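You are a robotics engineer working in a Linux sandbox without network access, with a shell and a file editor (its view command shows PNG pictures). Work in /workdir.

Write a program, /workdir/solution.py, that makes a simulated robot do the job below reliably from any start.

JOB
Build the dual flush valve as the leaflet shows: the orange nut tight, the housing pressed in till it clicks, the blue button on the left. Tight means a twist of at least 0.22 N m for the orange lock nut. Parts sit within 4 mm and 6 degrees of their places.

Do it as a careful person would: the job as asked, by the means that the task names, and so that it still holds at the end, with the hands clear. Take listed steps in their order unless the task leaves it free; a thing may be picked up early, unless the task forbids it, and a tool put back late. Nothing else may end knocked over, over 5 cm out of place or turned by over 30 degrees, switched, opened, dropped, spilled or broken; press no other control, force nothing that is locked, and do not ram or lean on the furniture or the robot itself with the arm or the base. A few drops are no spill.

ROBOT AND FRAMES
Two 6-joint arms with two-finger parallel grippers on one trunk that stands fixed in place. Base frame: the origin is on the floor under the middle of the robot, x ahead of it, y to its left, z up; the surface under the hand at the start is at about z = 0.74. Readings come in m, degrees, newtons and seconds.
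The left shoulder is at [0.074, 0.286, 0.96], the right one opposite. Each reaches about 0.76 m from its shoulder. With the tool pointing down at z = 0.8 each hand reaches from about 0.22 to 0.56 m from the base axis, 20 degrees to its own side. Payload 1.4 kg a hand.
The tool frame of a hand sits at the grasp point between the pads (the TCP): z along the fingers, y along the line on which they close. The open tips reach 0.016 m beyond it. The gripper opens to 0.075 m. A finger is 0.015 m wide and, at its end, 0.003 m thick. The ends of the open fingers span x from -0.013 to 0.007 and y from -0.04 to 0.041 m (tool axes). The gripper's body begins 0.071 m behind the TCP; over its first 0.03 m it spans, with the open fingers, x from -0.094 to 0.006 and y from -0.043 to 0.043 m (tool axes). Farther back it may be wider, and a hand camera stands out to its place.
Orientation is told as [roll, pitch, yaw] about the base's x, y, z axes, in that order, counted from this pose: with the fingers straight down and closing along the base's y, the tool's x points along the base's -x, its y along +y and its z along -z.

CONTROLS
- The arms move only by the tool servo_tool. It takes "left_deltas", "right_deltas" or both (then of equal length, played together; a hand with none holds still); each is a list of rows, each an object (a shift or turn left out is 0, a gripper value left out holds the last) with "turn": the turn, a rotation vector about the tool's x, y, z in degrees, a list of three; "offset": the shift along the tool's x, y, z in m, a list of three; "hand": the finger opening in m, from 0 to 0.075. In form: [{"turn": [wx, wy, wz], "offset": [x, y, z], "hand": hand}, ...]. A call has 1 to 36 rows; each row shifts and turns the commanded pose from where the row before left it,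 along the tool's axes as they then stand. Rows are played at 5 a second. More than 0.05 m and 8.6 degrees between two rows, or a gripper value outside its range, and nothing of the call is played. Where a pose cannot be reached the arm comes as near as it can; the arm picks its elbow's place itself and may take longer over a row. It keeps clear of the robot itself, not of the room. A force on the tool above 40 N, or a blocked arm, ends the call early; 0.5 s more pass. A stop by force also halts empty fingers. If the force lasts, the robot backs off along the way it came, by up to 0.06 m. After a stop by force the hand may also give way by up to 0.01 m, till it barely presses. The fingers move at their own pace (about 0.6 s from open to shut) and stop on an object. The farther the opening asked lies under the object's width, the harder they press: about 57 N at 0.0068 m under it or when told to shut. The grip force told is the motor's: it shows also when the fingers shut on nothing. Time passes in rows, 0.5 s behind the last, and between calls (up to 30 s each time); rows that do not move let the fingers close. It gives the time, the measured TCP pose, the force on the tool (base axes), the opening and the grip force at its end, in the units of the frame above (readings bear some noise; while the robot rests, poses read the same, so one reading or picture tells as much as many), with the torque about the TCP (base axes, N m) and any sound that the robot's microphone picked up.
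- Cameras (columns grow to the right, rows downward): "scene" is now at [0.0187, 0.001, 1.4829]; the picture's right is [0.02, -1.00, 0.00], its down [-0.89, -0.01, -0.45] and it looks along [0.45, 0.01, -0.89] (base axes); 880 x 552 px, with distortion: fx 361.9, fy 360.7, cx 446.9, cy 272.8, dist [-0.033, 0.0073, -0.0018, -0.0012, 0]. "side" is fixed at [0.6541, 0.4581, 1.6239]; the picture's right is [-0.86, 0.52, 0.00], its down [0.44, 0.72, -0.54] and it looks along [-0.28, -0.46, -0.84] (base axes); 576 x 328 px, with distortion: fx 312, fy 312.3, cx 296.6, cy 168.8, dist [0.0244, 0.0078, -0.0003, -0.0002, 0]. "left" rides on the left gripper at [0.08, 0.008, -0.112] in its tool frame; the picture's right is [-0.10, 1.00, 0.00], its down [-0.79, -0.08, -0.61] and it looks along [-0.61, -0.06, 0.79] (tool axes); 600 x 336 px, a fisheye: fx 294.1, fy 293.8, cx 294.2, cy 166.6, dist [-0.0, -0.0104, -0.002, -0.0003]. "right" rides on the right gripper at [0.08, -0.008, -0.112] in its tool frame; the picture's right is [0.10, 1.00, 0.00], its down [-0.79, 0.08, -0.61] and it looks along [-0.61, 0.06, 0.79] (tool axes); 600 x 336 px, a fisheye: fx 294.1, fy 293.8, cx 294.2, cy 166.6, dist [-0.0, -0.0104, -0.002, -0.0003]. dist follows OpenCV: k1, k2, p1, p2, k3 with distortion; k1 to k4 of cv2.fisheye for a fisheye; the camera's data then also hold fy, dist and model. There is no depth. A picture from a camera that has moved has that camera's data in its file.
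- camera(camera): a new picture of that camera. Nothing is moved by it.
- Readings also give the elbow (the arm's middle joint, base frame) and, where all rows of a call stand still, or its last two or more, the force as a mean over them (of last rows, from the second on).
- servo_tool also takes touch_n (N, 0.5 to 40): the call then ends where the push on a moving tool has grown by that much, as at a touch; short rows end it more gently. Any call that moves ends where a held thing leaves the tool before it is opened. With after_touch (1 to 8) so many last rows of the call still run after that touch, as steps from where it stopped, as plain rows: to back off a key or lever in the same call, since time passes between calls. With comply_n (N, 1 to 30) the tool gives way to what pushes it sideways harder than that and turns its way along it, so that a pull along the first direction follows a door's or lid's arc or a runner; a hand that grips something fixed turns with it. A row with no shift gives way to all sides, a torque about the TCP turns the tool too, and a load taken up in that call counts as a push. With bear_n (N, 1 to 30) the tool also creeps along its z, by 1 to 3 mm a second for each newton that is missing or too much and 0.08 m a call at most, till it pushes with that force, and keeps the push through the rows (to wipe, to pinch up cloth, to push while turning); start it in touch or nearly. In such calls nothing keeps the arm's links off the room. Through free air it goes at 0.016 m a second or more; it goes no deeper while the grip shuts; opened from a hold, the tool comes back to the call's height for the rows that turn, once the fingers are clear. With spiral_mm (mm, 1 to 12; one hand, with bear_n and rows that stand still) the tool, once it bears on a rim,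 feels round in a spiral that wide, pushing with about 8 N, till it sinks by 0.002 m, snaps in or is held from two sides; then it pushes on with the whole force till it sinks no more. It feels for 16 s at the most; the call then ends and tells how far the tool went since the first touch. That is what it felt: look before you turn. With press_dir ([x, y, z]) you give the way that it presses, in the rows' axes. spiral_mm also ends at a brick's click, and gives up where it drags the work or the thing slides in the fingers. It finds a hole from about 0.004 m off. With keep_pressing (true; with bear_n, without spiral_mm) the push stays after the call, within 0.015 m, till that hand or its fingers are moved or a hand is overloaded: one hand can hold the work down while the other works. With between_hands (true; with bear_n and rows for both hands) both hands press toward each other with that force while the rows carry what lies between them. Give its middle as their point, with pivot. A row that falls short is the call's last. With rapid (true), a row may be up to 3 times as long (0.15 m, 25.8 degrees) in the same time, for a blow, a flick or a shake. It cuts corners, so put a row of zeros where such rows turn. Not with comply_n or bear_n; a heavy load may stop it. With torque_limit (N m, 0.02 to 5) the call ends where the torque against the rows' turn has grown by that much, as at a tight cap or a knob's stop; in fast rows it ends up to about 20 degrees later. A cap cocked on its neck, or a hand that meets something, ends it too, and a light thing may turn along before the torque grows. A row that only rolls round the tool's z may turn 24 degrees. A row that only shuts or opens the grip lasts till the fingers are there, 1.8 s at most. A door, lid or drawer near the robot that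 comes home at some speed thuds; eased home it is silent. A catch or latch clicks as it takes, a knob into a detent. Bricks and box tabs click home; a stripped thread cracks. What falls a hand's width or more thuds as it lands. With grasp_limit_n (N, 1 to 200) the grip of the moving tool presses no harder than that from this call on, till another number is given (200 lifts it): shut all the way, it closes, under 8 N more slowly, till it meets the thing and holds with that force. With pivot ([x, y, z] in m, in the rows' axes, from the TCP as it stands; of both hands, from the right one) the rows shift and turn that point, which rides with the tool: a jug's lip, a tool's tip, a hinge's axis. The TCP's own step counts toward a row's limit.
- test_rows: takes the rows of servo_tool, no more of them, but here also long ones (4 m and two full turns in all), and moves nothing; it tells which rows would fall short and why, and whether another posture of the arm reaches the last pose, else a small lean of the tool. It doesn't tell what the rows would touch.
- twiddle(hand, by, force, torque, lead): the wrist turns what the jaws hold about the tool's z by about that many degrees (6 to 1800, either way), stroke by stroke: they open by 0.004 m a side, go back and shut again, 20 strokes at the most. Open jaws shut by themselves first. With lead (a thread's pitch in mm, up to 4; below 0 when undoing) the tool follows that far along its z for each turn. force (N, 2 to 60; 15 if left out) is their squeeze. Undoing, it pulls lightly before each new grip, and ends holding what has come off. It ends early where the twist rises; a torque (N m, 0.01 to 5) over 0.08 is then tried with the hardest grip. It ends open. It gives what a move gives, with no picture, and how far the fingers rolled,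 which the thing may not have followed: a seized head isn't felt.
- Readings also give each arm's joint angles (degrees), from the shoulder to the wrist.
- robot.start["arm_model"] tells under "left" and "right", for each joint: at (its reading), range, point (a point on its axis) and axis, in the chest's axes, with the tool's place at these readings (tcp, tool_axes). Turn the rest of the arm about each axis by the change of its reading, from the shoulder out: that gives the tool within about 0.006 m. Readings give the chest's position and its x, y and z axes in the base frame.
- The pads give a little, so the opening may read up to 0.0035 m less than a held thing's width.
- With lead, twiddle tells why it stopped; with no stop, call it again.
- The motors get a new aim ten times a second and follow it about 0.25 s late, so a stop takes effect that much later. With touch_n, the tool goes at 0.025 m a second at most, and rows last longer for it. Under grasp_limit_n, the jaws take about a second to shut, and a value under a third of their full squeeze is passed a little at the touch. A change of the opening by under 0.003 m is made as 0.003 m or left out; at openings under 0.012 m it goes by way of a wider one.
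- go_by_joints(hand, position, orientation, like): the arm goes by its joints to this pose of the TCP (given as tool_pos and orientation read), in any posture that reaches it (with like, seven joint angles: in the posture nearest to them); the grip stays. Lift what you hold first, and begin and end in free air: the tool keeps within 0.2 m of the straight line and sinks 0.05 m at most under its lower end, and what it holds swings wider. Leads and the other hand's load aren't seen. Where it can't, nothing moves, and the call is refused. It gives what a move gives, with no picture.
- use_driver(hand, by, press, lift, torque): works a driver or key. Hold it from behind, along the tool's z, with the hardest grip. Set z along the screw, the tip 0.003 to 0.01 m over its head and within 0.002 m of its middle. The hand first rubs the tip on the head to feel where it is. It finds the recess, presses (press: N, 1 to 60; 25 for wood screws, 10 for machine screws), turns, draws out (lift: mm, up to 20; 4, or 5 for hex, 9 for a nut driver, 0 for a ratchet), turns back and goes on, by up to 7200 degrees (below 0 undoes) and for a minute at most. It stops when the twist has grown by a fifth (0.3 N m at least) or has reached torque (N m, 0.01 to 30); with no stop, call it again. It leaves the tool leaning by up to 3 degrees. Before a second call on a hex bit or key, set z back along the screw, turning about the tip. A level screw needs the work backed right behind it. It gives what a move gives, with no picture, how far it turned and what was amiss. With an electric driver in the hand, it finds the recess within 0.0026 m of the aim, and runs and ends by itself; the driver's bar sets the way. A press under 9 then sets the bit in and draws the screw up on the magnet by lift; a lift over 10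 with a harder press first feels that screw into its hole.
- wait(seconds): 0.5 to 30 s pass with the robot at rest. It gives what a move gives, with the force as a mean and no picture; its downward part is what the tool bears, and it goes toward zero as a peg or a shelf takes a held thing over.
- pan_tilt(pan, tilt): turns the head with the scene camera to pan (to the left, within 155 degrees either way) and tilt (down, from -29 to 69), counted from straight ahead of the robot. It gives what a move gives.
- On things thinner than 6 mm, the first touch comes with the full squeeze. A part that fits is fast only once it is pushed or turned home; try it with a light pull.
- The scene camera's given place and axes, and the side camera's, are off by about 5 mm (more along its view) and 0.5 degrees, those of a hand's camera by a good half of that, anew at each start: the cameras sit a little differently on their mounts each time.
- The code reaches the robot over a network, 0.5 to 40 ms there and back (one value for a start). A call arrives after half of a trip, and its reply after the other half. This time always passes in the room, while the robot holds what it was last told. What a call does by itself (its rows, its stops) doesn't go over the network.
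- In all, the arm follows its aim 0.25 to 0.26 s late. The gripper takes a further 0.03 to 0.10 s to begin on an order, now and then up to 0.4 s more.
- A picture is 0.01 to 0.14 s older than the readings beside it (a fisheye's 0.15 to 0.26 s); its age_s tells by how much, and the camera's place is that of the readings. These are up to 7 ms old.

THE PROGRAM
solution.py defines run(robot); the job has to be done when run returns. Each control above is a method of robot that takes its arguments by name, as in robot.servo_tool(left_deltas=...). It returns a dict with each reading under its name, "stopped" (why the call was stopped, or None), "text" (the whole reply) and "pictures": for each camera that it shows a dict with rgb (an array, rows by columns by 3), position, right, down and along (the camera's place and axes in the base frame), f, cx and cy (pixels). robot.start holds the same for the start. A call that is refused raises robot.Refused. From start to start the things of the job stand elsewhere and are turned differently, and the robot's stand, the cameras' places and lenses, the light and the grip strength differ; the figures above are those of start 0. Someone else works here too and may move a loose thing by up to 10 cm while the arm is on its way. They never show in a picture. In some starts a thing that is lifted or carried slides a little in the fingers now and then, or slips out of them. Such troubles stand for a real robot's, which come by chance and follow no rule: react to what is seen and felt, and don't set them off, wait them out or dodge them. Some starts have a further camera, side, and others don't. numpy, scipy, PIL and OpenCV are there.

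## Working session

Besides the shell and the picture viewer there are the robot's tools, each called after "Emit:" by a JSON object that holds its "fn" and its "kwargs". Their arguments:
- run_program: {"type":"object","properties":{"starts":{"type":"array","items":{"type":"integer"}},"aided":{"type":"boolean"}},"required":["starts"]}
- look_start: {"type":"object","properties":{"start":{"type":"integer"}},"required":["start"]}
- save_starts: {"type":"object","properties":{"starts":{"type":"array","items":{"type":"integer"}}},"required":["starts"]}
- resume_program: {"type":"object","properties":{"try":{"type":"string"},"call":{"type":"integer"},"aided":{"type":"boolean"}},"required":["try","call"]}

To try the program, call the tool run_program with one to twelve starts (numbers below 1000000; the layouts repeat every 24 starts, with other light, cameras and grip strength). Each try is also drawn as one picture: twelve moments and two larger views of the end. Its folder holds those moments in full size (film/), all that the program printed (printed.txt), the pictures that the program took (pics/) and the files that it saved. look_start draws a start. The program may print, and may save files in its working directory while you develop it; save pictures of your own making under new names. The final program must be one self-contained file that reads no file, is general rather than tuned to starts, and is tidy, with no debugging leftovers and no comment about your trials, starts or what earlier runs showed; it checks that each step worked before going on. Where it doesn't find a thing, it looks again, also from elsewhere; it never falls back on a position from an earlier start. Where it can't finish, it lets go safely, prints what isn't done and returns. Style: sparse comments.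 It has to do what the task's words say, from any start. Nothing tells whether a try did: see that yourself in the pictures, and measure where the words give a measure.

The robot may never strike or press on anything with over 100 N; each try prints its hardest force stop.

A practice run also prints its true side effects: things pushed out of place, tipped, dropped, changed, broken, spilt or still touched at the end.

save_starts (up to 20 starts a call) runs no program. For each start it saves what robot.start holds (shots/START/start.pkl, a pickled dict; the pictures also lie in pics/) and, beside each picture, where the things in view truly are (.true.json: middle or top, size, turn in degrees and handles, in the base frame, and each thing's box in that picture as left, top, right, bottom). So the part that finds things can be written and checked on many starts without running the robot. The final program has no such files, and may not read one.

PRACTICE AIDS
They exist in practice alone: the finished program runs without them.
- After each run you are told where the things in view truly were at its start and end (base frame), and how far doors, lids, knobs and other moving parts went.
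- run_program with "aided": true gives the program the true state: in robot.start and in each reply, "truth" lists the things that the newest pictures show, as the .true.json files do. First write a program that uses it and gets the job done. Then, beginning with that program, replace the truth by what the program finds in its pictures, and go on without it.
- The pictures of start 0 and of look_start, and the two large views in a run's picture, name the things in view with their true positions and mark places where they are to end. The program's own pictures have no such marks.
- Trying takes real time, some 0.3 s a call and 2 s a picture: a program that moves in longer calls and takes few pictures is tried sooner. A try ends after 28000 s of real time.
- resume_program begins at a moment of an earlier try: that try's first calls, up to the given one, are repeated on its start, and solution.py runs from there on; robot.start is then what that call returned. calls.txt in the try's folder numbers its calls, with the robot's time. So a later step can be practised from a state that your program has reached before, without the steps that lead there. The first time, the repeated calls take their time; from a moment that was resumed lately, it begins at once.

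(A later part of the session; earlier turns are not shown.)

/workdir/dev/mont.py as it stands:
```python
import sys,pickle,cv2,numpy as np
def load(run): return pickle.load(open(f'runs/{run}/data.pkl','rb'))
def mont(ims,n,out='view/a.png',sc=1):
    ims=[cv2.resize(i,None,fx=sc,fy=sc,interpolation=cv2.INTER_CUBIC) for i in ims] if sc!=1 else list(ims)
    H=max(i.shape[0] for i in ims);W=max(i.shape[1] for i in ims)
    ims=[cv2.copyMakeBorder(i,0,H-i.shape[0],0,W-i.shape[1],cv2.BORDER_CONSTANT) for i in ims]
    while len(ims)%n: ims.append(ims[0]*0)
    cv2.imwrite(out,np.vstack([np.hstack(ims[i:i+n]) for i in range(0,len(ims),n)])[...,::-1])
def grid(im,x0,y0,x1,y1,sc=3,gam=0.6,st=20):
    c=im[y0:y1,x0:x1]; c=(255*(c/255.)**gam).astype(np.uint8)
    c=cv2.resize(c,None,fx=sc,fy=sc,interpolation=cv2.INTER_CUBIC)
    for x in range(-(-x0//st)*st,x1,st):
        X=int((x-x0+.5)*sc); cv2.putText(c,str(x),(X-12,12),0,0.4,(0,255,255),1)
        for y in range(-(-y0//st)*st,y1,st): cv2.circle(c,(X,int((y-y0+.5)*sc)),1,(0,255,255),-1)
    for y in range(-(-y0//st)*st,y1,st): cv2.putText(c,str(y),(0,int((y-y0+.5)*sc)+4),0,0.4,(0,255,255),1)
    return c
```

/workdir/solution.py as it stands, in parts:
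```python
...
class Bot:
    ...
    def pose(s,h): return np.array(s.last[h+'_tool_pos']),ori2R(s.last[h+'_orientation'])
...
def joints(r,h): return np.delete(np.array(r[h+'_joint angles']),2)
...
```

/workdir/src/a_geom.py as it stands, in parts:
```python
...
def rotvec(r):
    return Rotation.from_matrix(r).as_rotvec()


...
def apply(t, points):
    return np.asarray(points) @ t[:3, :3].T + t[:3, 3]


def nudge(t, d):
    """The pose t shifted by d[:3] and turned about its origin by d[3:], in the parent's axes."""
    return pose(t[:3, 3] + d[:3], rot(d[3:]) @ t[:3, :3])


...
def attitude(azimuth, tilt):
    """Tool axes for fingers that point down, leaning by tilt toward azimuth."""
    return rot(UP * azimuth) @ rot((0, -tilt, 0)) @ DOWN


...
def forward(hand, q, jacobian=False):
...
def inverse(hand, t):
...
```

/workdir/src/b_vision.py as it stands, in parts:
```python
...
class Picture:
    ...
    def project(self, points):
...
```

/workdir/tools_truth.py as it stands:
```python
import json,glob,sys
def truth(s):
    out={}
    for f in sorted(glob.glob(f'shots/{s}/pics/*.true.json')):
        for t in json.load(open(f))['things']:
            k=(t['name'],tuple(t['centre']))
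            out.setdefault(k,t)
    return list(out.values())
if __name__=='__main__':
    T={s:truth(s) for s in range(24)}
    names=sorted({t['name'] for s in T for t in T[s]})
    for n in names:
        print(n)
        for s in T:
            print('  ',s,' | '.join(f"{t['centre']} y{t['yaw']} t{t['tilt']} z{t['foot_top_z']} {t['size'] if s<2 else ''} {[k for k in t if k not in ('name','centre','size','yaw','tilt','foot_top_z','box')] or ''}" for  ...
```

```bash
cd /workdir && python - <<'E'
import pickle,numpy as np
np.set_printoptions(precision=2,suppress=True,linewidth=200)
rec=pickle.load(open('runs/005_start9/rec.pkl','rb'))
q0=rec[0][0]
for r in rec[:56]:
    print((r[0]-q0)[0].round(1), r[1]-r[0], np.array(r[2]), np.array(r[3]), r[4])
E
```

```text
0.0 [-0.18  1.41 -0.94  0.97  0.45  0.63] [ 5.  -3.7  0.8] [0.07 0.06 0.05] 4.0
0.0 [-0.18  1.31 -0.94  0.97  0.45  0.63] [ 5.3 -3.7  1.6] [0.06 0.03 0.11] 5.2
0.0 [-0.18  1.31 -0.94  0.97  0.45  0.63] [ 4.6 -2.8  0.7] [0.09 0.09 0.07] 6.3
0.0 [-0.18  1.31 -0.84  0.97  0.45  0.63] [ 5.7 -3.5  0.9] [0.06 0.06 0.09] 7.4
0.4 [-0.38  0.91 -0.64  0.37  0.15  0.13] [ 3.9 -1.6  1.7] [-0.03 -0.03  0.  ] 8.6
0.8 [-0.38  0.51 -0.84 -0.03 -0.25 -0.17] [ 3.9 -1.   1.6] [-0.01 -0.05 -0.01] 9.7
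1.2 [-0.48  0.11 -0.24 -0.43 -0.55 -0.57] [ 4.1 -1.1  1.5] [-0.07  0.   -0.07] 10.8
1.6 [-0.18 -0.29 -0.64 -0.63 -0.45 -0.57] [ 2.4 -0.9  2. ] [-0.02 -0.02 -0.09] 12.0
2.0 [-0.38 -0.69 -0.54 -0.73 -0.85 -0.67] [1.8 0.1 2.5] [-0.06 -0.06 -0.09] 13.1
2.4 [-0.28 -0.99 -0.24 -0.83 -0.85 -0.77] [1.5 0.6 2.3] [-0.02  0.01 -0.1 ] 14.2
2.8 [-0.28 -0.89 -0.64 -0.63 -0.55 -0.37] [-0.2  2.   3.2] [-0.06 -0.02 -0.09] 15.4
3.2 [-0.28 -0.99 -0.54 -0.53 -0.75 -0.47] [-0.7  1.   2.5] [-0.07  0.   -0.1 ] 16.5
3.6 [-0.08 -1.19 -0.44 -0.63 -0.55 -0.57] [-0.9  1.7  1.4] [-0.08 -0.02 -0.09] 17.6
4.0 [-0.28 -0.99 -0.74 -0.53 -0.55 -0.67] [0.4 0.5 1.5] [-0.1  -0.04 -0.1 ] 18.8
4.4 [-0.38 -0.69 -0.74 -0.33 -0.75 -0.77] [0.3 0.8 1.6] [-0.08  0.   -0.1 ] 19.9
4.8 [-0.38 -1.09 -0.54 -0.53 -0.85 -0.77] [0.2 0.4 1.9] [-0.05 -0.01 -0.17] 21.0
5.2 [-0.28 -0.99 -0.54 -0.73 -0.75 -0.67] [0.6 1.3 2.9] [-0.05  0.   -0.06] 22.2
5.6 [-0.28 -1.29 -0.24 -0.83 -0.75 -0.77] [-0.4  0.9  2.2] [-0.09 -0.01 -0.07] 23.3
5.6 [-0.28 -1.29 -0.24 -0.83 -0.65 -0.77] [0.  1.  2.9] [-0.07 -0.02 -0.11] 24.4
5.6 [-0.28 -1.29 -0.24 -0.83 -0.65 -0.77] [1.3 1.5 1.9] [-0.08 -0.01 -0.05] 25.6
5.6 [-0.18 -1.29 -0.14 -0.83 -0.65 -0.77] [0.  0.9 2.2] [-0.08  0.01 -0.07] 26.7
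5.2 [ 0.02 -0.79  0.16 -0.03 -0.35 -0.37] [-4.   1.5  0.4] [-0.03  0.   -0.06] 27.8
4.8 [ 0.22 -0.39  0.56  0.27  0.05  0.03] [-3.2  2.  -1.6] [ 0.07  0.05 -0.02] 29.0
4.4 [0.32 0.01 0.06 0.77 0.35 0.33] [-4.7  1.3 -1.6] [0.05 0.03 0.07] 30.1
4.0 [0.32 0.41 0.46 0.57 0.75 0.73] [-2.6  0.5 -0.6] [0.1  0.02 0.07] 31.2
3.6 [0.32 0.81 0.76 0.67 0.55 0.73] [-1.5  0.9 -2.8] [ 0.06 -0.02  0.11] 32.4
3.2 [0.22 1.11 0.96 0.47 0.65 0.63] [ 0.2 -0.4 -2.3] [0.06 0.04 0.08] 33.5
2.8 [0.32 1.41 0.86 0.67 0.55 0.73] [ 0.1 -0.8 -3.9] [0.07 0.03 0.06] 34.6
2.4 [0.42 1.41 1.06 0.57 0.65 0.83] [-0.2 -1.7 -3.6] [0.09 0.02 0.06] 35.8
2.0 [0.32 1.21 0.76 0.57 0.55 0.73] [ 1.7 -1.7 -2.9] [0.08 0.02 0.13] 36.9
1.6 [0.12 1.01 1.06 0.37 0.55 0.73] [ 0.  -0.7 -1.3] [0.1  0.04 0.02] 38.0
1.2 [0.32 1.31 0.86 0.77 0.65 0.63] [ 0.8 -1.6 -3. ] [0.07 0.07 0.08] 39.2
0.8 [0.32 1.21 1.06 0.57 0.65 0.73] [ 0.9 -1.2 -1.9] [0.07 0.05 0.06] 40.3
0.4 [0.12 1.11 1.26 0.67 0.45 0.43] [-0.8 -0.1 -2.7] [0.05 0.06 0.05] 41.5
0.0 [0.22 1.01 1.36 0.37 0.55 0.63] [ 0.4 -1.5 -2.3] [0.05 0.09 0.07] 42.6
0.0 [0.22 0.91 1.36 0.37 0.55 0.63] [-0.6 -1.  -2.3] [0.08 0.07 0.12] 43.7
0.0 [0.12 0.91 1.36 0.37 0.55 0.53] [ 0.  -0.8 -2.8] [0.06 0.06 0.1 ] 44.9
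0.0 [0.12 0.91 1.26 0.37 0.55 0.53] [ 1.2 -1.2 -2.5] [0.05 0.04 0.11] 46.0
0.4 [-0.08  0.51  0.96 -0.03  0.25  0.23] [ 3.8 -2.2 -0.3] [0.03 0.04 0.05] 47.1
0.8 [-0.28  0.11  0.46 -0.43 -0.05 -0.17] [ 0.8  0.9 -1.5] [-0.02 -0.05  0.02] 48.3
1.2 [-0.18 -0.29  0.16 -0.73 -0.45 -0.57] [ 1.   0.1 -0.5] [-0.04 -0.04 -0.09] 49.4
1.6 [-0.28 -0.59 -0.24 -0.53 -0.65 -0.77] [0.4 1.2 1.5] [-0.07 -0.05 -0.09] 50.5
2.0 [-0.28 -0.99 -0.64 -0.43 -0.55 -0.87] [-0.2  1.5  2. ] [-0.11 -0.02 -0.09] 51.7
2.4 [-0.28 -0.99 -0.34 -0.53 -0.45 -0.57] [-1.5  1.6  1.1] [-0.08 -0.07 -0.08] 52.8
2.8 [-0.28 -0.99 -0.54 -0.83 -0.55 -0.67] [ 0.9 -0.1  2.8] [-0.08 -0.01 -0.08] 53.9
3.2 [-0.18 -0.99 -0.54 -0.83 -0.45 -0.67] [-0.1  0.1  2.1] [-0.07 -0.01 -0.09] 55.1
3.6 [-0.28 -1.29 -0.24 -0.93 -0.75 -0.77] [0.6 1.7 2.9] [-0.12 -0.04 -0.07] 56.2
4.0 [-0.18 -1.09 -0.54 -0.63 -0.65 -0.77] [-0.1  1.9  2.7] [-0.1  -0.02 -0.11] 57.3
4.4 [-0.38 -0.79 -0.74 -0.53 -0.65 -0.37] [0.7 0.6 2.7] [-0.12  0.02 -0.08] 58.5
4.8 [-0.28 -0.99 -0.24 -0.83 -0.65 -0.77] [-0.1  0.6  2.1] [-0.1  -0.02 -0.06] 59.6
5.2 [-0.28 -1.19 -0.24 -0.93 -0.55 -0.77] [-0.1  0.2  3.5] [-0.09  0.   -0.06] 60.7
5.6 [-0.48 -0.99 -0.54 -0.53 -0.85 -0.87] [-0.2  0.9  2. ] [-0.06 -0.02 -0.1 ] 61.9
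5.6 [-0.38 -0.99 -0.54 -0.53 -0.85 -0.87] [-0.2  1.6  2.7] [-0.08  0.02 -0.08] 63.0
5.6 [-0.38 -0.99 -0.44 -0.53 -0.85 -0.87] [-0.2  1.4  2.5] [-0.11  0.02 -0.07] 64.1
5.6 [-0.38 -0.99 -0.44 -0.53 -0.85 -0.87] [0.2 0.3 2.8] [-0.1  -0.04 -0.1 ] 65.3
10.6 [-0.18 -1.09 -0.14 -0.63 -0.65 -0.67] [ 1.9 -0.8  2.1] [-0.05  0.   -0.07] 66.2
```

```bash
cd /workdir && python - <<'E'
import pickle,numpy as np
np.set_printoptions(precision=2,suppress=True,linewidth=200)
for run in('005_start9','005_start1'):
  rec=pickle.load(open(f'runs/{run}/rec.pkl','rb'))[55:]
  for j in range(6):
    print(run,j,[[round(float((r[1]-r[0])[j]),2) for r in rec[j*9+3*k:j*9+3*k+3]] for k in range(3)])
E
```

```text
005_start9 0 [[-0.18, -0.08, -0.08], [0.02, -0.08, -0.08], [0.02, 0.02, 0.02]]
005_start9 1 [[-1.29, -1.29, -1.29], [0.41, 0.41, 0.41], [-0.89, -0.89, -0.89]]
005_start9 2 [[-0.64, -0.64, -0.54], [1.26, 1.26, 1.16], [0.16, 0.16, 0.26]]
005_start9 3 [[-1.73, -0.63, -0.63], [1.47, 0.77, 0.77], [-1.63, -1.03, -1.03]]
005_start9 4 [[-1.55, -0.95, -0.95], [1.55, 0.65, 0.65], [-1.05, -0.55, -0.55]]
005_start9 5 [[-1.57, -0.87, -0.87], [1.73, 0.73, 0.73], [-1.37, -0.77, -0.77]]
005_start1 0 [[-0.38, -0.28, -0.28], [0.22, 0.22, 0.22], [0.12, 0.12, 0.12]]
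005_start1 1 [[-1.19, -1.19, -1.19], [0.71, 0.71, 0.71], [-0.79, -0.79, -0.79]]
005_start1 2 [[-0.64, -0.54, -0.54], [1.36, 1.26, 1.16], [-0.54, -0.54, -0.54]]
005_start1 3 [[-1.43, -0.83, -0.83], [1.37, 0.27, 0.27], [-1.23, -0.63, -0.63]]
005_start1 4 [[-1.45, -0.45, -0.45], [1.55, 0.65, 0.65], [-1.45, -0.55, -0.55]]
005_start1 5 [[-1.27, -0.47, -0.47], [1.93, 0.93, 0.93], [-0.87, -0.37, -0.37]]
```

```bash
cd /workdir && python - <<'E'
exec(open('dev/vis.py').read())
d=load('006_start9'); S=d['shots']
from tools_truth import truth
T={t['name']:t for t in truth(9)}
ims=[]
for i,n in [(8,'orange lock nut'),(9,'orange lock nut'),(10,'float cage'),(11,'float cage'),(13,'green valve float'),(17,'red valve seal'),(31,'overflow tube'),(32,'overflow tube'),(33,'valve bridge'),(34,'valve bridge'),(35,'button housing'),(36,'button housing'),(39,'blue push button'),(20,'flush valve outlet'),(30,'flush valve outlet'),(38,'bridge leg')]:
    p=Picture(S[i]['pic']); u,v=p.project(apply(inv(p.told),T[n]['centre']))
    im=(255*(np.asarray(p.data['rgb'])/255.)**.75).astype(np.uint8)
    c=cv2.getRectSubPix(im,(160,160),(float(u),float(np.clip(v,80,256))))[::-1,::-1]
    ims.append(np.ascontiguousarray(c))
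mont(ims,4,sc=2.4)
E
```

```text
(no output)
```

View /workdir/view/a.png

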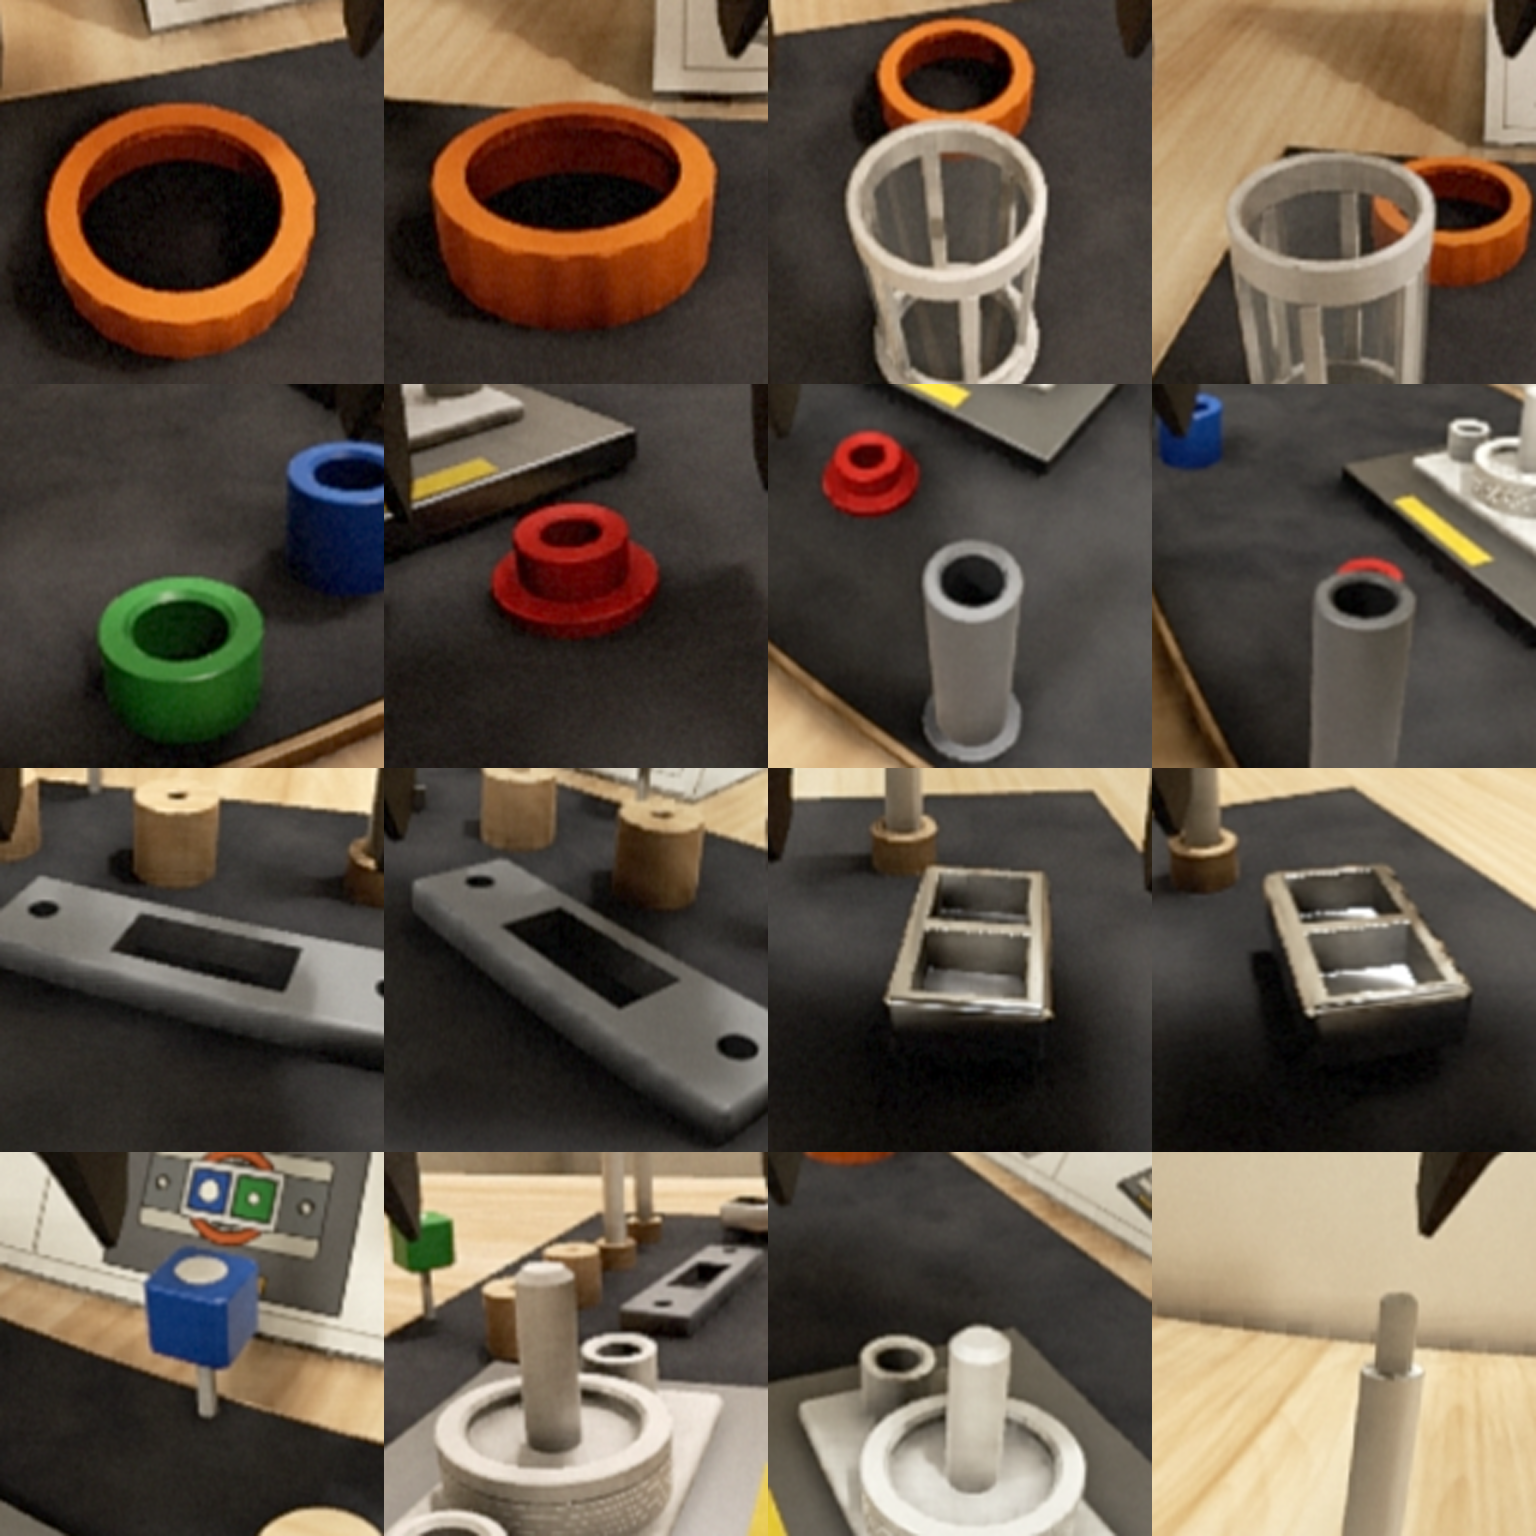

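```bash
cd /workdir && cat > src/d_arm.py <<'E'
# ---------------------------------------------------------------- soft arms

LIMITS = np.radians([[-148, 173], [-88, 118], [14, 175], [-88, 88], [2, 178], [-118, 118]])
STIFFNESS = np.array([80.0, 80.0, 80.0, 10.0, 10.0, 10.0])
LAG = np.radians([0.25, 1.0, 0.65, 0.6, 0.6, 0.6])
SCATTER = np.radians([0.05, 0.12, 0.3, 0.08, 0.07, 0.08])
OPEN = 0.075

# An arm's error state: joint offsets, sag, base shift, tool shift and turn, and play in the joints.
OFFSET, SAG, BASE, TIP, PLAY = slice(0, 6), slice(6, 9), slice(9, 12), slice(12, 18), slice(18, 24)
PLAY_SPREAD = np.radians([0.2, 0.2, 0.2, 0.3, 0.3, 0.3])
ARM_SPREAD = np.r_[[1.5 * DEG] * 6, [3 * DEG] * 3, [2 * MM] * 3, [1 * MM] * 3, [0.3 * DEG] * 3, PLAY_SPREAD]


def pose_read(reply, hand):
    turn = Rotation.from_euler("xyz", reply[hand + "_orientation"], degrees=True).as_matrix()
    return pose(reply[hand + "_tool_pos"], turn @ DOWN)


def row_between(a, b):
    step = inv(a) @ b
    return {"offset": step[:3, 3].tolist(), "turn": np.degrees(rotvec(step[:3, :3])).tolist()}


class Arm:
    """Keeps the commanded joint angles, and a model of where the tool truly is at given readings."""

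    def __init__(self, robot, hand, error):
        self.robot, self.hand, self.error = robot, hand, error
        self.other = self.held = self.grip = None
        self.read(robot.start)
        self.aim = self.q_seen = self.q
        self.opening = OPEN
        self.told_mount = inv(pose_read(robot.start, hand)) @ Picture(robot.start["pictures"][hand]).told
        self.mount = self.told_mount

    def read(self, reply):
        self.q = inverse(self.hand, pose_read(reply, self.hand))
        if self.q is None:
            self.q = np.radians(np.delete(reply[self.hand + "_joint angles"], 2))
        self.width = reply[self.hand + "_grip_width"]
        self.force = np.array(reply[self.hand + "_contact_force"])
        self.torque = np.array(reply[self.hand + "_wrist_torque"])

    def bend(self, q, error):
        pitch = np.cumsum(q[1:4])
        reach = np.array([0.264 * np.sin(pitch[0]), 0.252 * np.sin(pitch[1] - 0.24), 0.15 * np.sin(pitch[2])])
        sag = np.r_[0, error[SAG] * np.cumsum(reach[::-1])[::-1], 0, 0]
        return error[OFFSET] + sag + error[PLAY]

    def true(self, q, error=None):
        error = self.error if error is None else error
        return pose(error[BASE]) @ forward(self.hand, q + self.bend(q, error)) @ nudge(np.eye(4), error[TIP])

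    def solve(self, tool, margin=3 * DEG):
        """The readings at which the tool is truly at this pose, or None."""
        links = inverse(self.hand, pose(-self.error[BASE]) @ tool @ inv(nudge(np.eye(4), self.error[TIP])))
        if links is None:
            return None
        q = links - self.bend(links - self.bend(links, self.error), self.error)
        return q if np.all((q > LIMITS[:, 0] + margin) & (q < LIMITS[:, 1] - margin)) else None

    @property
    def tool(self):
        return self.true(self.q)

    def jacobian(self, point):
        t, j = forward(self.hand, self.q)[0:4], forward(self.hand, self.q, True)[1]
        j[:3] += np.cross(j[3:].T, t[:3, :3] @ point).T
        return j

    def command(self, aims, rest=3, **options):
        aims = [np.clip(q, LIMITS[:, 0] + 0.3 * DEG, LIMITS[:, 1] - 0.3 * DEG) for q in aims]
        rows, last = [], self.aim
        for aim in aims:
            step = gap(forward(self.hand, aim), forward(self.hand, last))
            n = int(max(np.linalg.norm(step[:3]) / 0.04, np.linalg.norm(step[3:]) / (7 * DEG))) + 1
            poses = [forward(self.hand, q) for q in np.linspace(last, aim, n + 1)]
            rows += [row_between(a, b) for a, b in zip(poses, poses[1:])]
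            last = aim
        rows += [{}] * rest
        rows[0] = {**rows[0], "hand": self.opening}
        for i in range(0, len(rows), 36):
            reply = self.robot.servo_tool(**{self.hand + "_deltas": rows[i:i + 36]}, **options)
            self.read(reply)
            self.other.read(reply)
        self.aim = last
        return reply

    def follow(self, path, rest=4, **options):
        """Goes through these readings, aiming ahead of each joint by its friction."""
        lead, last, aims = np.clip(self.aim - self.q, -1.5 * LAG, 1.5 * LAG), self.q, []
        for q in path:
            moves = np.abs(q - last) > 0.15 * DEG
            lead = np.where(moves, LAG * np.sign(q - last), lead)
            last = np.where(moves, q, last)
            aims.append(q + lead)
        return self.command(aims, rest, **options)

    def trim(self, goal, frame, tolerance):
        """One small step that brings the frame riding on the tool nearer to goal, by as few joints as will do."""
        miss = gap(goal, self.tool @ frame) / tolerance
        slopes = self.jacobian(frame[:3, 3]) / tolerance[:, None]
        lead, best = self.aim - self.q, (np.inf, None)
        for code in range(1, 64):
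            use = (code >> np.arange(6) & 1) > 0
            step = np.zeros(6)
            part = slopes[:, use]
            step[use] = np.linalg.solve(part.T @ part + np.eye(use.sum()) / (3 * DEG) ** 2, part.T @ miss)
            slack = np.maximum(LAG - lead * np.sign(step), 0) / LAG
            noise = use * SCATTER * (1 + 0.5 * np.minimum(slack, 1)) * np.linalg.norm(slopes, axis=0)
            best = min(best, (np.sum((miss - slopes @ step) ** 2) + np.sum(noise ** 2), code, step))
        step = best[2]
        way = np.sign(step)
        self.command([np.where(way != 0, self.q + step + way * np.maximum(lead * way, 0.8 * LAG), self.aim)])

    def settle(self, goal, frame, tolerance, tries=10):
        for _ in range(tries):
            if self.near(goal, frame, tolerance):
                return True
            self.trim(goal, frame, tolerance)
        return self.near(goal, frame, tolerance)

    def near(self, goal, frame, tolerance):
        miss = gap(goal, self.tool @ frame) / tolerance
        return max(np.hypot(*miss[:2]), abs(miss[2]), np.hypot(*miss[3:5]), abs(miss[5])) < 1
E
cat > dev/build.py <<'E'
import sys,glob
parts=[open(f).read().rstrip('\n') for f in sorted(glob.glob('/workdir/src/[a-z]_*.py'))]
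parts+=[open(f).read().rstrip('\n') for f in sys.argv[1:]]
open('/workdir/solution.py','w').write('\n\n\n'.join(parts)+'\n')
E
cat > dev/exp1.py <<'E'
import pickle
np.set_printoptions(precision=2,suppress=True,linewidth=200)
def run(robot):
    L,R=Arm(robot,'left',np.zeros(24)),Arm(robot,'right',np.zeros(24)); L.other=R; R.other=L
    shots=[]; log=[]
    def go(a,p,az,t):
        q=a.solve(pose(p,attitude(az*DEG,t*DEG)))
        if q is None: print('unreach',p); return
        r=a.follow(np.linspace(a.q,q,int(np.abs(q-a.q).max()/(4*DEG))+3)[1:])
        if r['stopped'] or 'reach' in r['text'] or 'meet' in r['text']: print(r['text'][:300])
        print('go',a.hand,p,gap(a.tool,a.true(q))/([MM]*3+[DEG]*3))
    def shot(a,tag):
        shots.append({'cam':a.hand,'tag':tag,'pic':robot.camera(camera=a.hand)['pictures'][a.hand],'q':{b.hand:b.q for b in(L,R)},'w':{b.hand:b.width for b in(L,R)}})
    def show(a,tag,r):
        j=a.jacobian(np.zeros(3)); tau=j.T@np.r_[a.force,a.torque]
        print(tag,'p',a.tool[:3,3]*1e3,'aim-q',(a.aim-a.q)/DEG,'F',a.force,'T',a.torque,'tau',tau,r['stopped'])
        log.append((tag,a.aim.copy(),a.q.copy(),a.force,a.torque))
    # gripper portraits
    go(L,[.36,.10,1.0],-90,45); go(R,[.36,-.20,1.02],90,45); shot(L,'grip'); shot(R,'grip')
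    go(R,[.36,-.09,1.0],0,0); shot(L,'grip')
    go(R,[.36,-.12,1.0],-70,0); shot(L,'grip')
    go(R,[.36,-.12,0.97],0,45); shot(L,'grip')
    go(L,[.36,.16,1.0],-45,0); go(R,[.3,-.35,1.0],0,0)
    # platform probe
    for az,t,y in((0,0,.2),(0,20,.2),(0,35,.2),(0,50,.2),(0,35,.0),(0,35,.4)):
        out=[]
        for x in np.arange(.20,.42,.02):
            a=pose([x+.1,y,.9],attitude(az*DEG,t*DEG)); b=pose([x+.1,y,.77],a[:3,:3]); c=pose([x,y,.77],a[:3,:3])
            r=robot.test_rows(left_deltas=[row_between(forward('left',L.aim),a),row_between(a,b),row_between(b,c)])
            out.append(r['text'])
            if 'meet' not in r['text']: break
        print('probe',az,t,y,round(x,2),out[0][:260],'||',out[-1][:160],[k for k in r])
    # pressing
    L.opening=0.
    for t in(0,35):
        go(L,[.41,.10,.82],-25,t); go(L,[.41,.10,.775],-25,t)
        for z in(.768,.762,.756,.75):
            q=L.solve(pose([.41,.10,z],attitude(-25*DEG,t*DEG))); r=L.follow([q]); show(L,'down',r)
        q0=L.q; j=L.jacobian(np.array([0,0,.016]))
        for f in(3,6,10,15,20,25,20,10,3,0):
            d=j.T@np.array([0,0,-f,0,0,0])/STIFFNESS
            r=L.command([q0+d+LAG*np.sign(d)],4); show(L,'f%d'%f,r)
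        go(L,[.41,.10,.82],-25,t)
    go(L,[.41,.10,.78],-25,0)
    r=robot.servo_tool(left_deltas=[{}]*20,bear_n=10); L.read(r); show(L,'bear',r); print(r['text'][-400:])
    r=robot.servo_tool(left_deltas=[{}]*5); L.read(r); show(L,'after',r)
    r=robot.servo_tool(left_deltas=[{'offset':[0,0,-.02]}]*3+[{}]*3); L.read(r); show(L,'up60',r)
    r=robot.go_by_joints(hand='left',position=[.36,.25,.98],orientation=[0,0,0]); L.read(r); L.aim=inverse('left',pose([.36,.25,.98],DOWN)); show(L,'gbj',r)
    r=L.command([L.aim],5); show(L,'gbj2',r)
    for s in(3,-6,3): r=L.command([L.aim+s*DEG],5); show(L,'gbj3',r)
    # fine positioning
    go(R,[.40,-.08,.95],35,15); go(R,[.40,-.08,.87],35,15); base=R.tool; rng=np.random.default_rng(0)
    tol=np.array([.4*MM,.4*MM,1.2*MM,1.5*DEG,1.5*DEG,2*DEG]); F=pose([0,0,.015])
    for k in range(14):
        goal=nudge(base@F,np.r_[rng.normal(size=3)*2*MM,0,0,0]); n=0; tr=[]
        while not R.near(goal,F,tol) and n<14:
            R.trim(goal,F,tol); n+=1; m=gap(goal,R.tool@F); tr.append('%.1f/%.1f'%(np.hypot(*m[:2])*1e3,m[2]*1e3))
        print('fine',n,' '.join(tr),(gap(goal,R.tool@F)/DEG)[3:]); shot(R,'fine')
    go(R,[.40,-.08,.95],35,15)
    pickle.dump({'shots':shots,'log':log,'start':robot.start},open('data.pkl','wb'))
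E
python dev/build.py dev/exp1.py && python -c "import solution"
```

```text
(no output)
```

Emit:
{"fn": "run_program", "kwargs": {"starts": [9]}}

```text
start 9: the program ran to its end; ended at 319 s after 249 calls; force stops 0; side effects: none; picture: runs/007_start9/film.png
truly, at the start (base frame, m): red valve seal middle [0.316, -0.092, 0.756], turned -19.0 degrees; overflow tube middle [0.261, -0.18, 0.789], turned -58.0 degrees; green valve float middle [0.267, 0.128, 0.759], turned -102.0 degrees; blue valve float middle [0.294, 0.067, 0.764], turned -100.0 degrees; float cage middle [0.381, 0.256, 0.79], turned -118.0 degrees; bridge leg middle [0.475, -0.31, 0.817], turned -90.0 degrees; bridge leg middle [0.475, -0.37, 0.817], turned -90.0 degrees; valve bridge middle [0.418, -0.265, 0.754], turned 81.0 degrees; blue push button middle [0.528, -0.131, 0.773], turned 94.0 degrees; green push button middle [0.528, -0.201, 0.773], turned 147.0 degrees; orange lock nut middle [0.479, 0.236, 0.758], turned 139.0 degrees; button housing middle [0.395, -0.383, 0.761], turned -13.0 degrees; flush valve outlet middle [0.41, -0.07, 0.784], turned -90.0 degrees; black work board middle [0.39, -0.07, 0.757], turned -90.0 degrees; valve leaflet middle [0.666, 0.021, 0.873], turned -87.0 degrees
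truly, at the end (base frame, m): red valve seal middle [0.316, -0.092, 0.756], turned -19.0 degrees; overflow tube middle [0.261, -0.18, 0.789], turned -58.0 degrees; green valve float middle [0.267, 0.128, 0.759], turned -102.0 degrees; blue valve float middle [0.294, 0.067, 0.764], turned -100.0 degrees; float cage middle [0.381, 0.256, 0.79], turned -118.0 degrees; bridge leg middle [0.475, -0.31, 0.817], turned -90.0 degrees; bridge leg middle [0.475, -0.37, 0.817], turned -90.0 degrees; valve bridge middle [0.418, -0.265, 0.754], turned 81.0 degrees; blue push button middle [0.528, -0.131, 0.773], turned 94.0 degrees; green push button middle [0.528, -0.201, 0.773], turned 147.0 degrees; orange lock nut middle [0.479, 0.236, 0.758], turned 139.0 degrees; button housing middle [0.395, -0.383, 0.761], turned -13.0 degrees; flush valve outlet middle [0.41, -0.07, 0.784], turned -90.0 degrees; black work board middle [0.39, -0.07, 0.757], turned -90.0 degrees; valve leaflet middle [0.666, 0.021, 0.873], turned -87.0 degrees
.09  0.99  2.04 -0.12  1.02] F [0.4 1.  2. ] T [ 0.01 -0.06 -0.09] tau [-0.24 -0.64 -0.57 -0.07  0.18 -0.13] None
gbj2 p [364.  252.2 986. ] aim-q [ 0.32  0.91  0.49  0.5  -0.15  0.82] F [-0.1  1.2  1.5] T [ 0.01 -0.04 -0.05] tau [-0.31 -0.48 -0.3   0.08  0.2  -0.1 ] None
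gbj3 p [336.9 243.4 962.3] aim-q [0.04 0.94 0.03 0.66 0.67 0.31] F [-0.2  0.7  2.1] T [-0.06 -0.03 -0.06] tau [-0.12 -0.59 -0.33  0.19  0.06 -0.1 ] None
gbj3 p [379.4 259.3 999.6] aim-q [-0.09 -0.65 -0.79 -0.51 -0.77 -0.25] F [-0.3 -0.1 -2. ] T [0.06 0.09 0.07] tau [-0.03  0.69  0.63  0.14  0.06  0.07] None
gbj3 p [362.3 250.2 986.3] aim-q [0.37 1.24 0.11 0.56 0.76 0.98] F [-1.2  0.4 -0.1] T [-0.03  0.01 -0.06] tau [-0.    0.    0.31  0.3   0.01 -0.08] None
go right [0.4, -0.08, 0.95] [-1.3   2.6  -3.7   0.17  0.6  -0.07]
go right [0.4, -0.08, 0.87] [ 1.3   0.5   0.6   0.14 -0.03  0.23]
fine 8 0.4/1.5 0.9/4.4 2.2/5.6 1.8/4.2 0.5/-1.4 0.2/-1.6 0.2/-1.9 0.4/-1.1 [-0.32  0.63  0.93]
fine 9 0.8/-1.5 0.0/2.6 0.5/1.9 0.4/1.8 0.5/0.7 1.9/0.8 0.8/-0.8 1.0/-0.8 0.4/-0.9 [-0.07  0.44  1.05]
fine 8 1.9/-0.9 0.8/-0.2 1.6/0.2 1.5/0.7 0.5/0.6 0.4/0.5 1.1/0.4 0.2/0.9 [-0.71  0.84  0.07]
fine 14 1.4/2.3 1.2/1.8 1.7/0.6 1.4/0.1 0.7/-0.1 0.9/-0.5 1.0/-1.6 1.9/-1.6 0.7/-1.0 1.2/0.5 1.0/0.5 1.4/0.5 1.1/0.6 1.0/0.7 [-0.04 -0.27  0.05]
fine 7 0.8/-1.7 1.0/1.8 1.3/1.3 0.9/1.2 2.3/1.3 2.1/1.1 0.3/0.2 [-0.64 -0.94 -0.18]
fine 9 2.6/-2.4 1.6/-1.5 1.0/-1.1 0.5/-0.9 1.2/1.2 1.3/2.2 1.1/1.4 1.3/1.1 0.2/1.2 [ 0.  -0.   0.8]
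fine 4 2.1/1.0 0.5/0.7 0.4/0.6 0.4/0.4 [-0.85  0.38  0.27]
fine 10 2.8/-1.6 1.3/-1.4 1.0/-1.2 0.8/-1.3 0.8/-1.6 1.2/-0.7 1.0/-0.6 0.8/-0.4 0.6/-0.3 0.4/-0.1 [-0.17  1.1   1.13]
fine 14 0.4/-1.8 1.0/-1.4 0.5/4.2 0.2/3.5 0.5/2.8 1.1/0.9 0.9/0.8 0.8/-0.1 1.8/0.1 1.5/-0.3 1.7/-1.5 1.0/-2.0 1.0/-1.0 1.4/1.3 [-0.23  0.33 -0.7 ]
fine 8 3.0/3.1 2.8/2.9 1.0/1.6 2.1/-3.1 0.3/-2.3 1.9/0.9 1.8/0.9 0.4/1.0 [-0.22 -0.03 -0.05]
fine 14 1.7/0.1 1.5/0.4 1.4/0.7 1.0/0.9 2.0/0.4 0.5/0.7 1.2/1.0 1.6/1.2 0.4/1.1 0.5/1.1 0.4/1.3 0.5/0.5 2.4/0.3 0.1/0.6 [-0.45 -0.19  0.67]
fine 9 1.8/1.3 1.3/0.8 0.7/0.9 0.6/0.8 0.7/0.1 1.1/0.1 0.8/-0.1 1.1/-0.1 0.2/-0.4 [-0.62  0.54 -0.15]
fine 14 1.2/0.7 0.8/0.6 0.9/0.5 1.0/0.5 0.5/0.1 3.0/-0.1 0.4/0.3 0.6/0.2 1.4/0.2 1.2/0.1 1.0/-0.2 1.0/-0.3 0.8/-0.4 1.2/-0.4 [-0.78 -0.06  0.52]
fine 14 2.5/1.0 1.2/0.7 0.9/0.7 0.9/0.6 0.8/0.5 3.0/0.7 0.7/0.4 0.8/0.3 1.6/0.0 1.0/-0.1 0.8/0.1 0.7/0.1 0.8/-0.2 1.0/-0.3 [-0.24  1.54  1.59]
go right [0.4, -0.08, 0.95] [-2.2  -1.8  -2.1  -0.21  0.47  0.03]
```

```bash
cd /workdir && cut -c1-520 runs/007_start9/printed.txt | head -62; python - <<'E'
exec(open('dev/vis.py').read())
d=load('007_start9')
mont([(255*(s['pic']['rgb'][::-1,::-1]/255.)**.5).astype(np.uint8)[:,100:500] for s in d['shots'][:5]]+[(255*(d['start']['pictures']['scene']['rgb'][:336,200:600]/255.)**.5).astype(np.uint8)],3,sc=1.5)
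E
```

```text
go left [0.36, 0.1, 1.0] [-0.2   0.4  -0.2   0.3  -0.14  0.04]
go right [0.36, -0.2, 1.02] [-1.1   0.2  -3.8  -0.4   0.64  0.33]
unreach [0.36, -0.09, 1.0]
go right [0.36, -0.12, 1.0] [-1.6  -1.4  -3.5  -0.26  0.44 -0.5 ]
go right [0.36, -0.12, 0.97] [ 1.1 -0.3  0.4 -0.   0.1  0. ]
go left [0.36, 0.16, 1.0] [-0.   -0.3  -0.9   0.07  0.21 -0.1 ]
go right [0.3, -0.35, 1.0] [-2.1  0.7 -1.2 -0.   0.8  0.2]
probe 0 0 0.2 0.2 every row is in reach || every row is in reach ['stopped', 'text', 'every row is in reach', 'pictures']
probe 0 20 0.2 0.3 left hand would fall short: row 3 (row 3: the arm would meet the robot's body; short by 0.101 m and 0.0 degrees; no clear posture reaches the last pose from here; it does with the tool turned by [-20.0, 21.0, -7.0] degrees about the base axes) || every row is in reach ['stopped', 'text', 'every row is in reach', 'pictures']
probe 0 35 0.2 0.32 left hand would fall short: row 2, 3 (row 2: the arm would meet the robot's body; short by 0.055 m and 0.0 degrees; no clear posture reaches the last pose from here) || every row is in reach ['stopped', 'text', 'every row is in reach', 'pictures']
probe 0 50 0.2 0.32 left hand would fall short: row 2, 3 (row 2: the arm would meet the robot's body; short by 0.092 m and 0.0 degrees; no clear posture reaches the last pose from here) || every row is in reach ['stopped', 'text', 'every row is in reach', 'pictures']
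probe 0 35 0.0 0.32 left hand would fall short: row 2, 3 (row 2: the arm would meet the robot's body; short by 0.054 m and 0.0 degrees; no clear posture reaches the last pose from here; it does with the tool turned by [0.0, 30.0, 0.0] degrees about the base axes) || every row is in reach ['stopped', 'text', 'every row is in reach', 'pictures']
probe 0 35 0.4 0.32 left hand would fall short: row 2, 3 (row 2: the arm would meet the robot's body; short by 0.055 m and 0.0 degrees; no clear posture reaches the last pose from here; it does with the tool turned by [-17.0, 21.0, -12.0] degrees about the base axes) || every row is in reach ['stopped', 'text', 'every row is in reach', 'pictures']
go left [0.41, 0.1, 0.82] [ 0.7  -0.    1.4   0.22  0.01 -0.2 ]
go left [0.41, 0.1, 0.775] [ 0.9  -1.4   0.8  -0.13 -0.05 -0.  ]
down p [410.8  98.8 770.1] aim-q [ 0.08  1.16  0.92 -0.82 -0.42  0.48] F [0.8 1.4 3.7] T [ 0.08 -0.02 -0.06] tau [-0.59 -1.4  -0.65  0.18  0.33 -0.13] None
down p [411.1  98.8 765.5] aim-q [ 0.05  1.27  1.07 -1.09 -0.34  0.45] F [-0.1  0.9  5. ] T [ 0.02 -0.08 -0.03] tau [-0.27 -1.88 -0.77  0.28  0.16 -0.06] None
down p [411.   98.7 765.2] aim-q [ 0.01  1.94  1.26 -1.94 -0.25  0.31] F [-0.7  0.6  7.7] T [ 0.05 -0.07 -0.06] tau [-0.01 -2.82 -1.09  0.51  0.08 -0.07] None
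down p [411.1  98.9 765. ] aim-q [-0.05  2.62  1.45 -2.82 -0.27  0.25] F [ 1.1 -0.9 10.7] T [ 0.06  0.07 -0.03] tau [ 0.12 -4.3  -2.33  0.21 -0.06 -0.01] None
f3 p [411.3  99.2 765.3] aim-q [ 0.01  1.85  1.07 -1.4   0.56 -0.59] F [ 2.5 -0.3  7.2] T [-0.02  0.01  0.03] tau [-0.43 -3.22 -2.13 -0.25  0.12 -0.01] None
f6 p [411.2  99.2 765.1] aim-q [-0.01  2.67  1.41 -2.1   0.61 -0.51] F [ 1.8 -2.   9.5] T [-0.04  0.09  0.04] tau [ 0.3  -4.09 -2.56 -0.14 -0.25  0.09] None
f10 p [411.   99.  764.7] aim-q [-0.08  3.74  1.89 -3.02  0.59 -0.58] F [-0.2  0.4 13.4] T [-0.09  0.08  0.05] tau [-0.15 -5.05 -2.23  0.69 -0.11  0.04] None
f15 p [411.2  99.8 764.2] aim-q [ 0.07  5.01  2.57 -4.28  0.79 -0.53] F [ 2.3 -2.1 18.5] T [0.02 0.1  0.05] tau [ 0.23 -7.61 -4.29  0.17 -0.2   0.09] None
f20 p [410.8  99.6 763.7] aim-q [-0.01  6.48  2.94 -5.24  0.78 -0.61] F [ 3.1 -2.  23.1] T [0.05 0.12 0.04] tau [ 0.04 -9.46 -5.32  0.24 -0.12  0.06] None
f25 p [410.4 100.  762.9] aim-q [ 0.01  7.68  3.66 -6.58  0.89 -0.59] F [-0.7  0.1 27.3] T [-0.04  0.06  0.08] tau [  0.02 -10.31  -4.56   1.39  -0.18   0.08] None
f20 p [410.7  99.9 763.6] aim-q [ 0.02  6.42  3.01 -5.34  0.78 -0.58] F [-0.5 -0.2 23.3] T [-0.03 -0.01  0.08] tau [ 0.09 -8.9  -4.04  1.07 -0.15  0.09] None
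f10 p [410.6  98.8 764.7] aim-q [-0.14  3.79  1.79 -2.97  0.59 -0.54] F [ 1.8 -1.1 13.4] T [-0.07  0.05  0.06] tau [-0.04 -5.55 -3.14  0.08 -0.13  0.07] None
f3 p [411.3  99.1 765.3] aim-q [-0.01  1.93  0.93 -1.25  0.55 -0.51] F [ 1.3 -1.2  6.9] T [-0.1   0.02  0.05] tau [ 0.11 -3.02 -1.89 -0.15 -0.18  0.07] None
f0 p [411.3  98.4 765.8] aim-q [-0.09  0.09  0.05 -0.05 -0.11  0.01] F [-2.4  2.6  1.1] T [-0.08 -0.02 -0.05] tau [-0.38  0.17  0.96  0.8   0.12 -0.11] None
go left [0.41, 0.1, 0.82] [-2.4   1.3  -3.9   0.47  0.77 -0.1 ]
go left [0.41, 0.1, 0.82] [-1.5   0.1  -2.7   0.02  0.43 -0.01]
go left [0.41, 0.1, 0.775] [-1.3  -0.4  -1.    0.02  0.43 -0.01]
down p [409.4 100.  767.3] aim-q [ 0.03  0.87  0.83 -0.97  0.56 -0.48] F [0.7 0.5 3.6] T [-0.05  0.16  0.05] tau [-0.36 -1.33 -0.95 -0.33  0.07  0.07] None
down p [408.6 100.4 763.3] aim-q [-0.01  1.38  0.63 -1.26 -0.53 -0.28] F [-1.8  0.6  7.7] T [0.06 0.11 0.1 ] tau [ 0.05 -2.45 -1.01 -0.23  0.03  0.09] None
down p [408.7 100.7 762.8] aim-q [-0.05  2.52  0.38 -1.87 -0.6   0.65] F [-4.1  3.2 15.2] T [ 0.05  0.09 -0.05] tau [-0.25 -4.68 -1.5  -0.29  0.17 -0.1 ] None
down p [409.3 100.8 762.5] aim-q [ 0.    3.57 -0.7  -3.12 -0.57  0.69] F [-11.5   6.4  17.2] T [ 0.02 -0.04  0.07] tau [-0.01 -4.    1.28  1.16  0.14 -0.  ] None
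f3 p [408.4 100.8 762.4] aim-q [-0.06  1.89  1.21  2.25 -0.64 -0.42] F [-0.7 -0.4 10.1] T [0.03 0.03 0.1 ] tau [ 0.18 -3.73 -2.31 -0.89 -0.    0.1 ] None
f6 p [407.8 101.1 762. ] aim-q [-0.11  2.76  1.48  4.5  -0.81 -0.37] F [ 0.3 -0.6 13.1] T [-0.02  0.02  0.09] tau [ 0.06 -5.09 -3.49 -1.44  0.03  0.11] None
f10 p [406.9 101.8 761.6] aim-q [-0.07  3.97  1.91  7.27 -0.85 -0.25] F [-0.2 -0.1 14.5] T [-0.05 -0.04  0.12] tau [-0.05 -5.54 -3.6  -1.5   0.09  0.12] None
f15 p [404.4 103.  759.6] aim-q [-0.08  5.24  2.7  10.09 -0.97 -0.29] F [ 0.2  0.1 18.8] T [ 0.   -0.1   0.03] tau [-0.1  -7.19 -4.74 -1.97  0.18 -0.01] None
f20 p [401.6 103.5 758.2] aim-q [-0.25  6.66  3.33 13.14 -1.18 -0.29] F [ 0.5 -0.5 22.9] T [-0.08 -0.14  0.04] tau [ 0.03 -8.87 -6.   -2.54  0.1   0.05] None
f25 p [400.  106.  753.9] aim-q [-0.04  7.43  4.22 16.28 -1.27 -0.15] F [ 0.2 -1.8 24.8] T [-0.05 -0.26  0.09] tau [ 0.48 -9.68 -6.6  -2.83 -0.    0.1 ] None
f20 p [401.8 104.8 756.7] aim-q [-0.05  6.39  3.38 13.16 -1.11 -0.21] F [-2.   1.3 22.2] T [-0.12 -0.27  0.03] tau [-0.08 -8.1  -4.61 -1.9   0.17  0.  ] None
f10 p [406.6 102.2 760.8] aim-q [-0.05  3.85  1.88  7.3  -0.89 -0.32] F [-3.5  1.7 16.4] T [-0.05 -0.17  0.04] tau [ 0.06 -5.62 -2.56 -0.96  0.1   0.01] None
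f3 p [408.1 100.8 762.6] aim-q [-0.09  2.06  0.61  3.17 -0.64 -0.33] F [-1.1 -0.7  9.1] T [-0.03 -0.06  0.05] tau [ 0.41 -3.42 -2.09 -0.87 -0.12  0.09] None
f0 p [409.4 101.6 763.3] aim-q [ 0.07  0.29 -0.59  0.8  -0.04  0.17] F [-0.8  0.2  0.2] T [ 0.   -0.1   0.08] tau [ 0.01 -0.01  0.2   0.07  0.05  0.05] None
go left [0.41, 0.1, 0.82] [-2.3  1.8 -1.7 -0.  -0.  -0.1]
go left [0.41, 0.1, 0.78] [-2.2   0.5   1.6   0.18  0.14  0.1 ]
bear p [409.4  99.  764.8] aim-q [-0.42 -0.84 -1.07  2.65 -0.68  0.48] F [-4.2  1.9 12.6] T [ 0.06 -0.05 -0.04] tau [ 0.22 -3.94 -0.59  1.65 -0.03 -0.04] None
ght_mean force: [-1.98, 0.69, -0.9]
right_wrist_torque: [-0.04, -0.04, -0.02]
right_grip_width: 0.075
right_grasp_force: 0.2
right_joint angles: [-10.0, 4.2, 0.0, 95.8, 80.6, 90.0, -10.1]
right_elbow: [0.0989, -0.3071, 1.2231]
left joints allow a turn about the tool's z of: [120.0, -110.0]
chest position: [-0.0001, 0.0, 0.9599]
chest axes: [[1.0, 0.0, 0.0002], [0.0, 1.0, 0.0], [-0.0002, 0.0, 1.0]]
after p [409.4  99.  764.8] aim-q [-0.41 -0.83 -1.08  2.65 -0.68  0.39] F [-4.8  1.8 12.7] T [ 0.03 -0.04 -0.06] tau [ 0.4  -3.9  -0.44  1.76 -0.13 -0.04] None
up60 p [401.4 103.4 780.4] aim-q [-0.43  0.14  0.44 -2.54 -0.67  0.48] F [ 1.3 -0.8 -4.5] T [ 0.06 -0.05 -0.06] tau [ 0.08  1.39  0.22 -0.63  0.08 -0.05] None
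gbj p [372.4 251.6 988. ] aim-q [ 0.41  1.09  0.99  2.04 -0.12  1.02] F [0.4 1.  2. ] T [ 0.01 -0.06 -0.09] tau [-0.24 -0.64 -0.57 -0.07  0.18 -0.13] None
gbj2 p [364.  252.2 986. ] aim-q [ 0.32  0.91  0.49  0.5  -0.15  0.82] F [-0.1  1.2  1.5] T [ 0.01 -0.04 -0.05] tau [-0.31 -0.48 -0.3   0.08  0.2  -0.1 ] None
```

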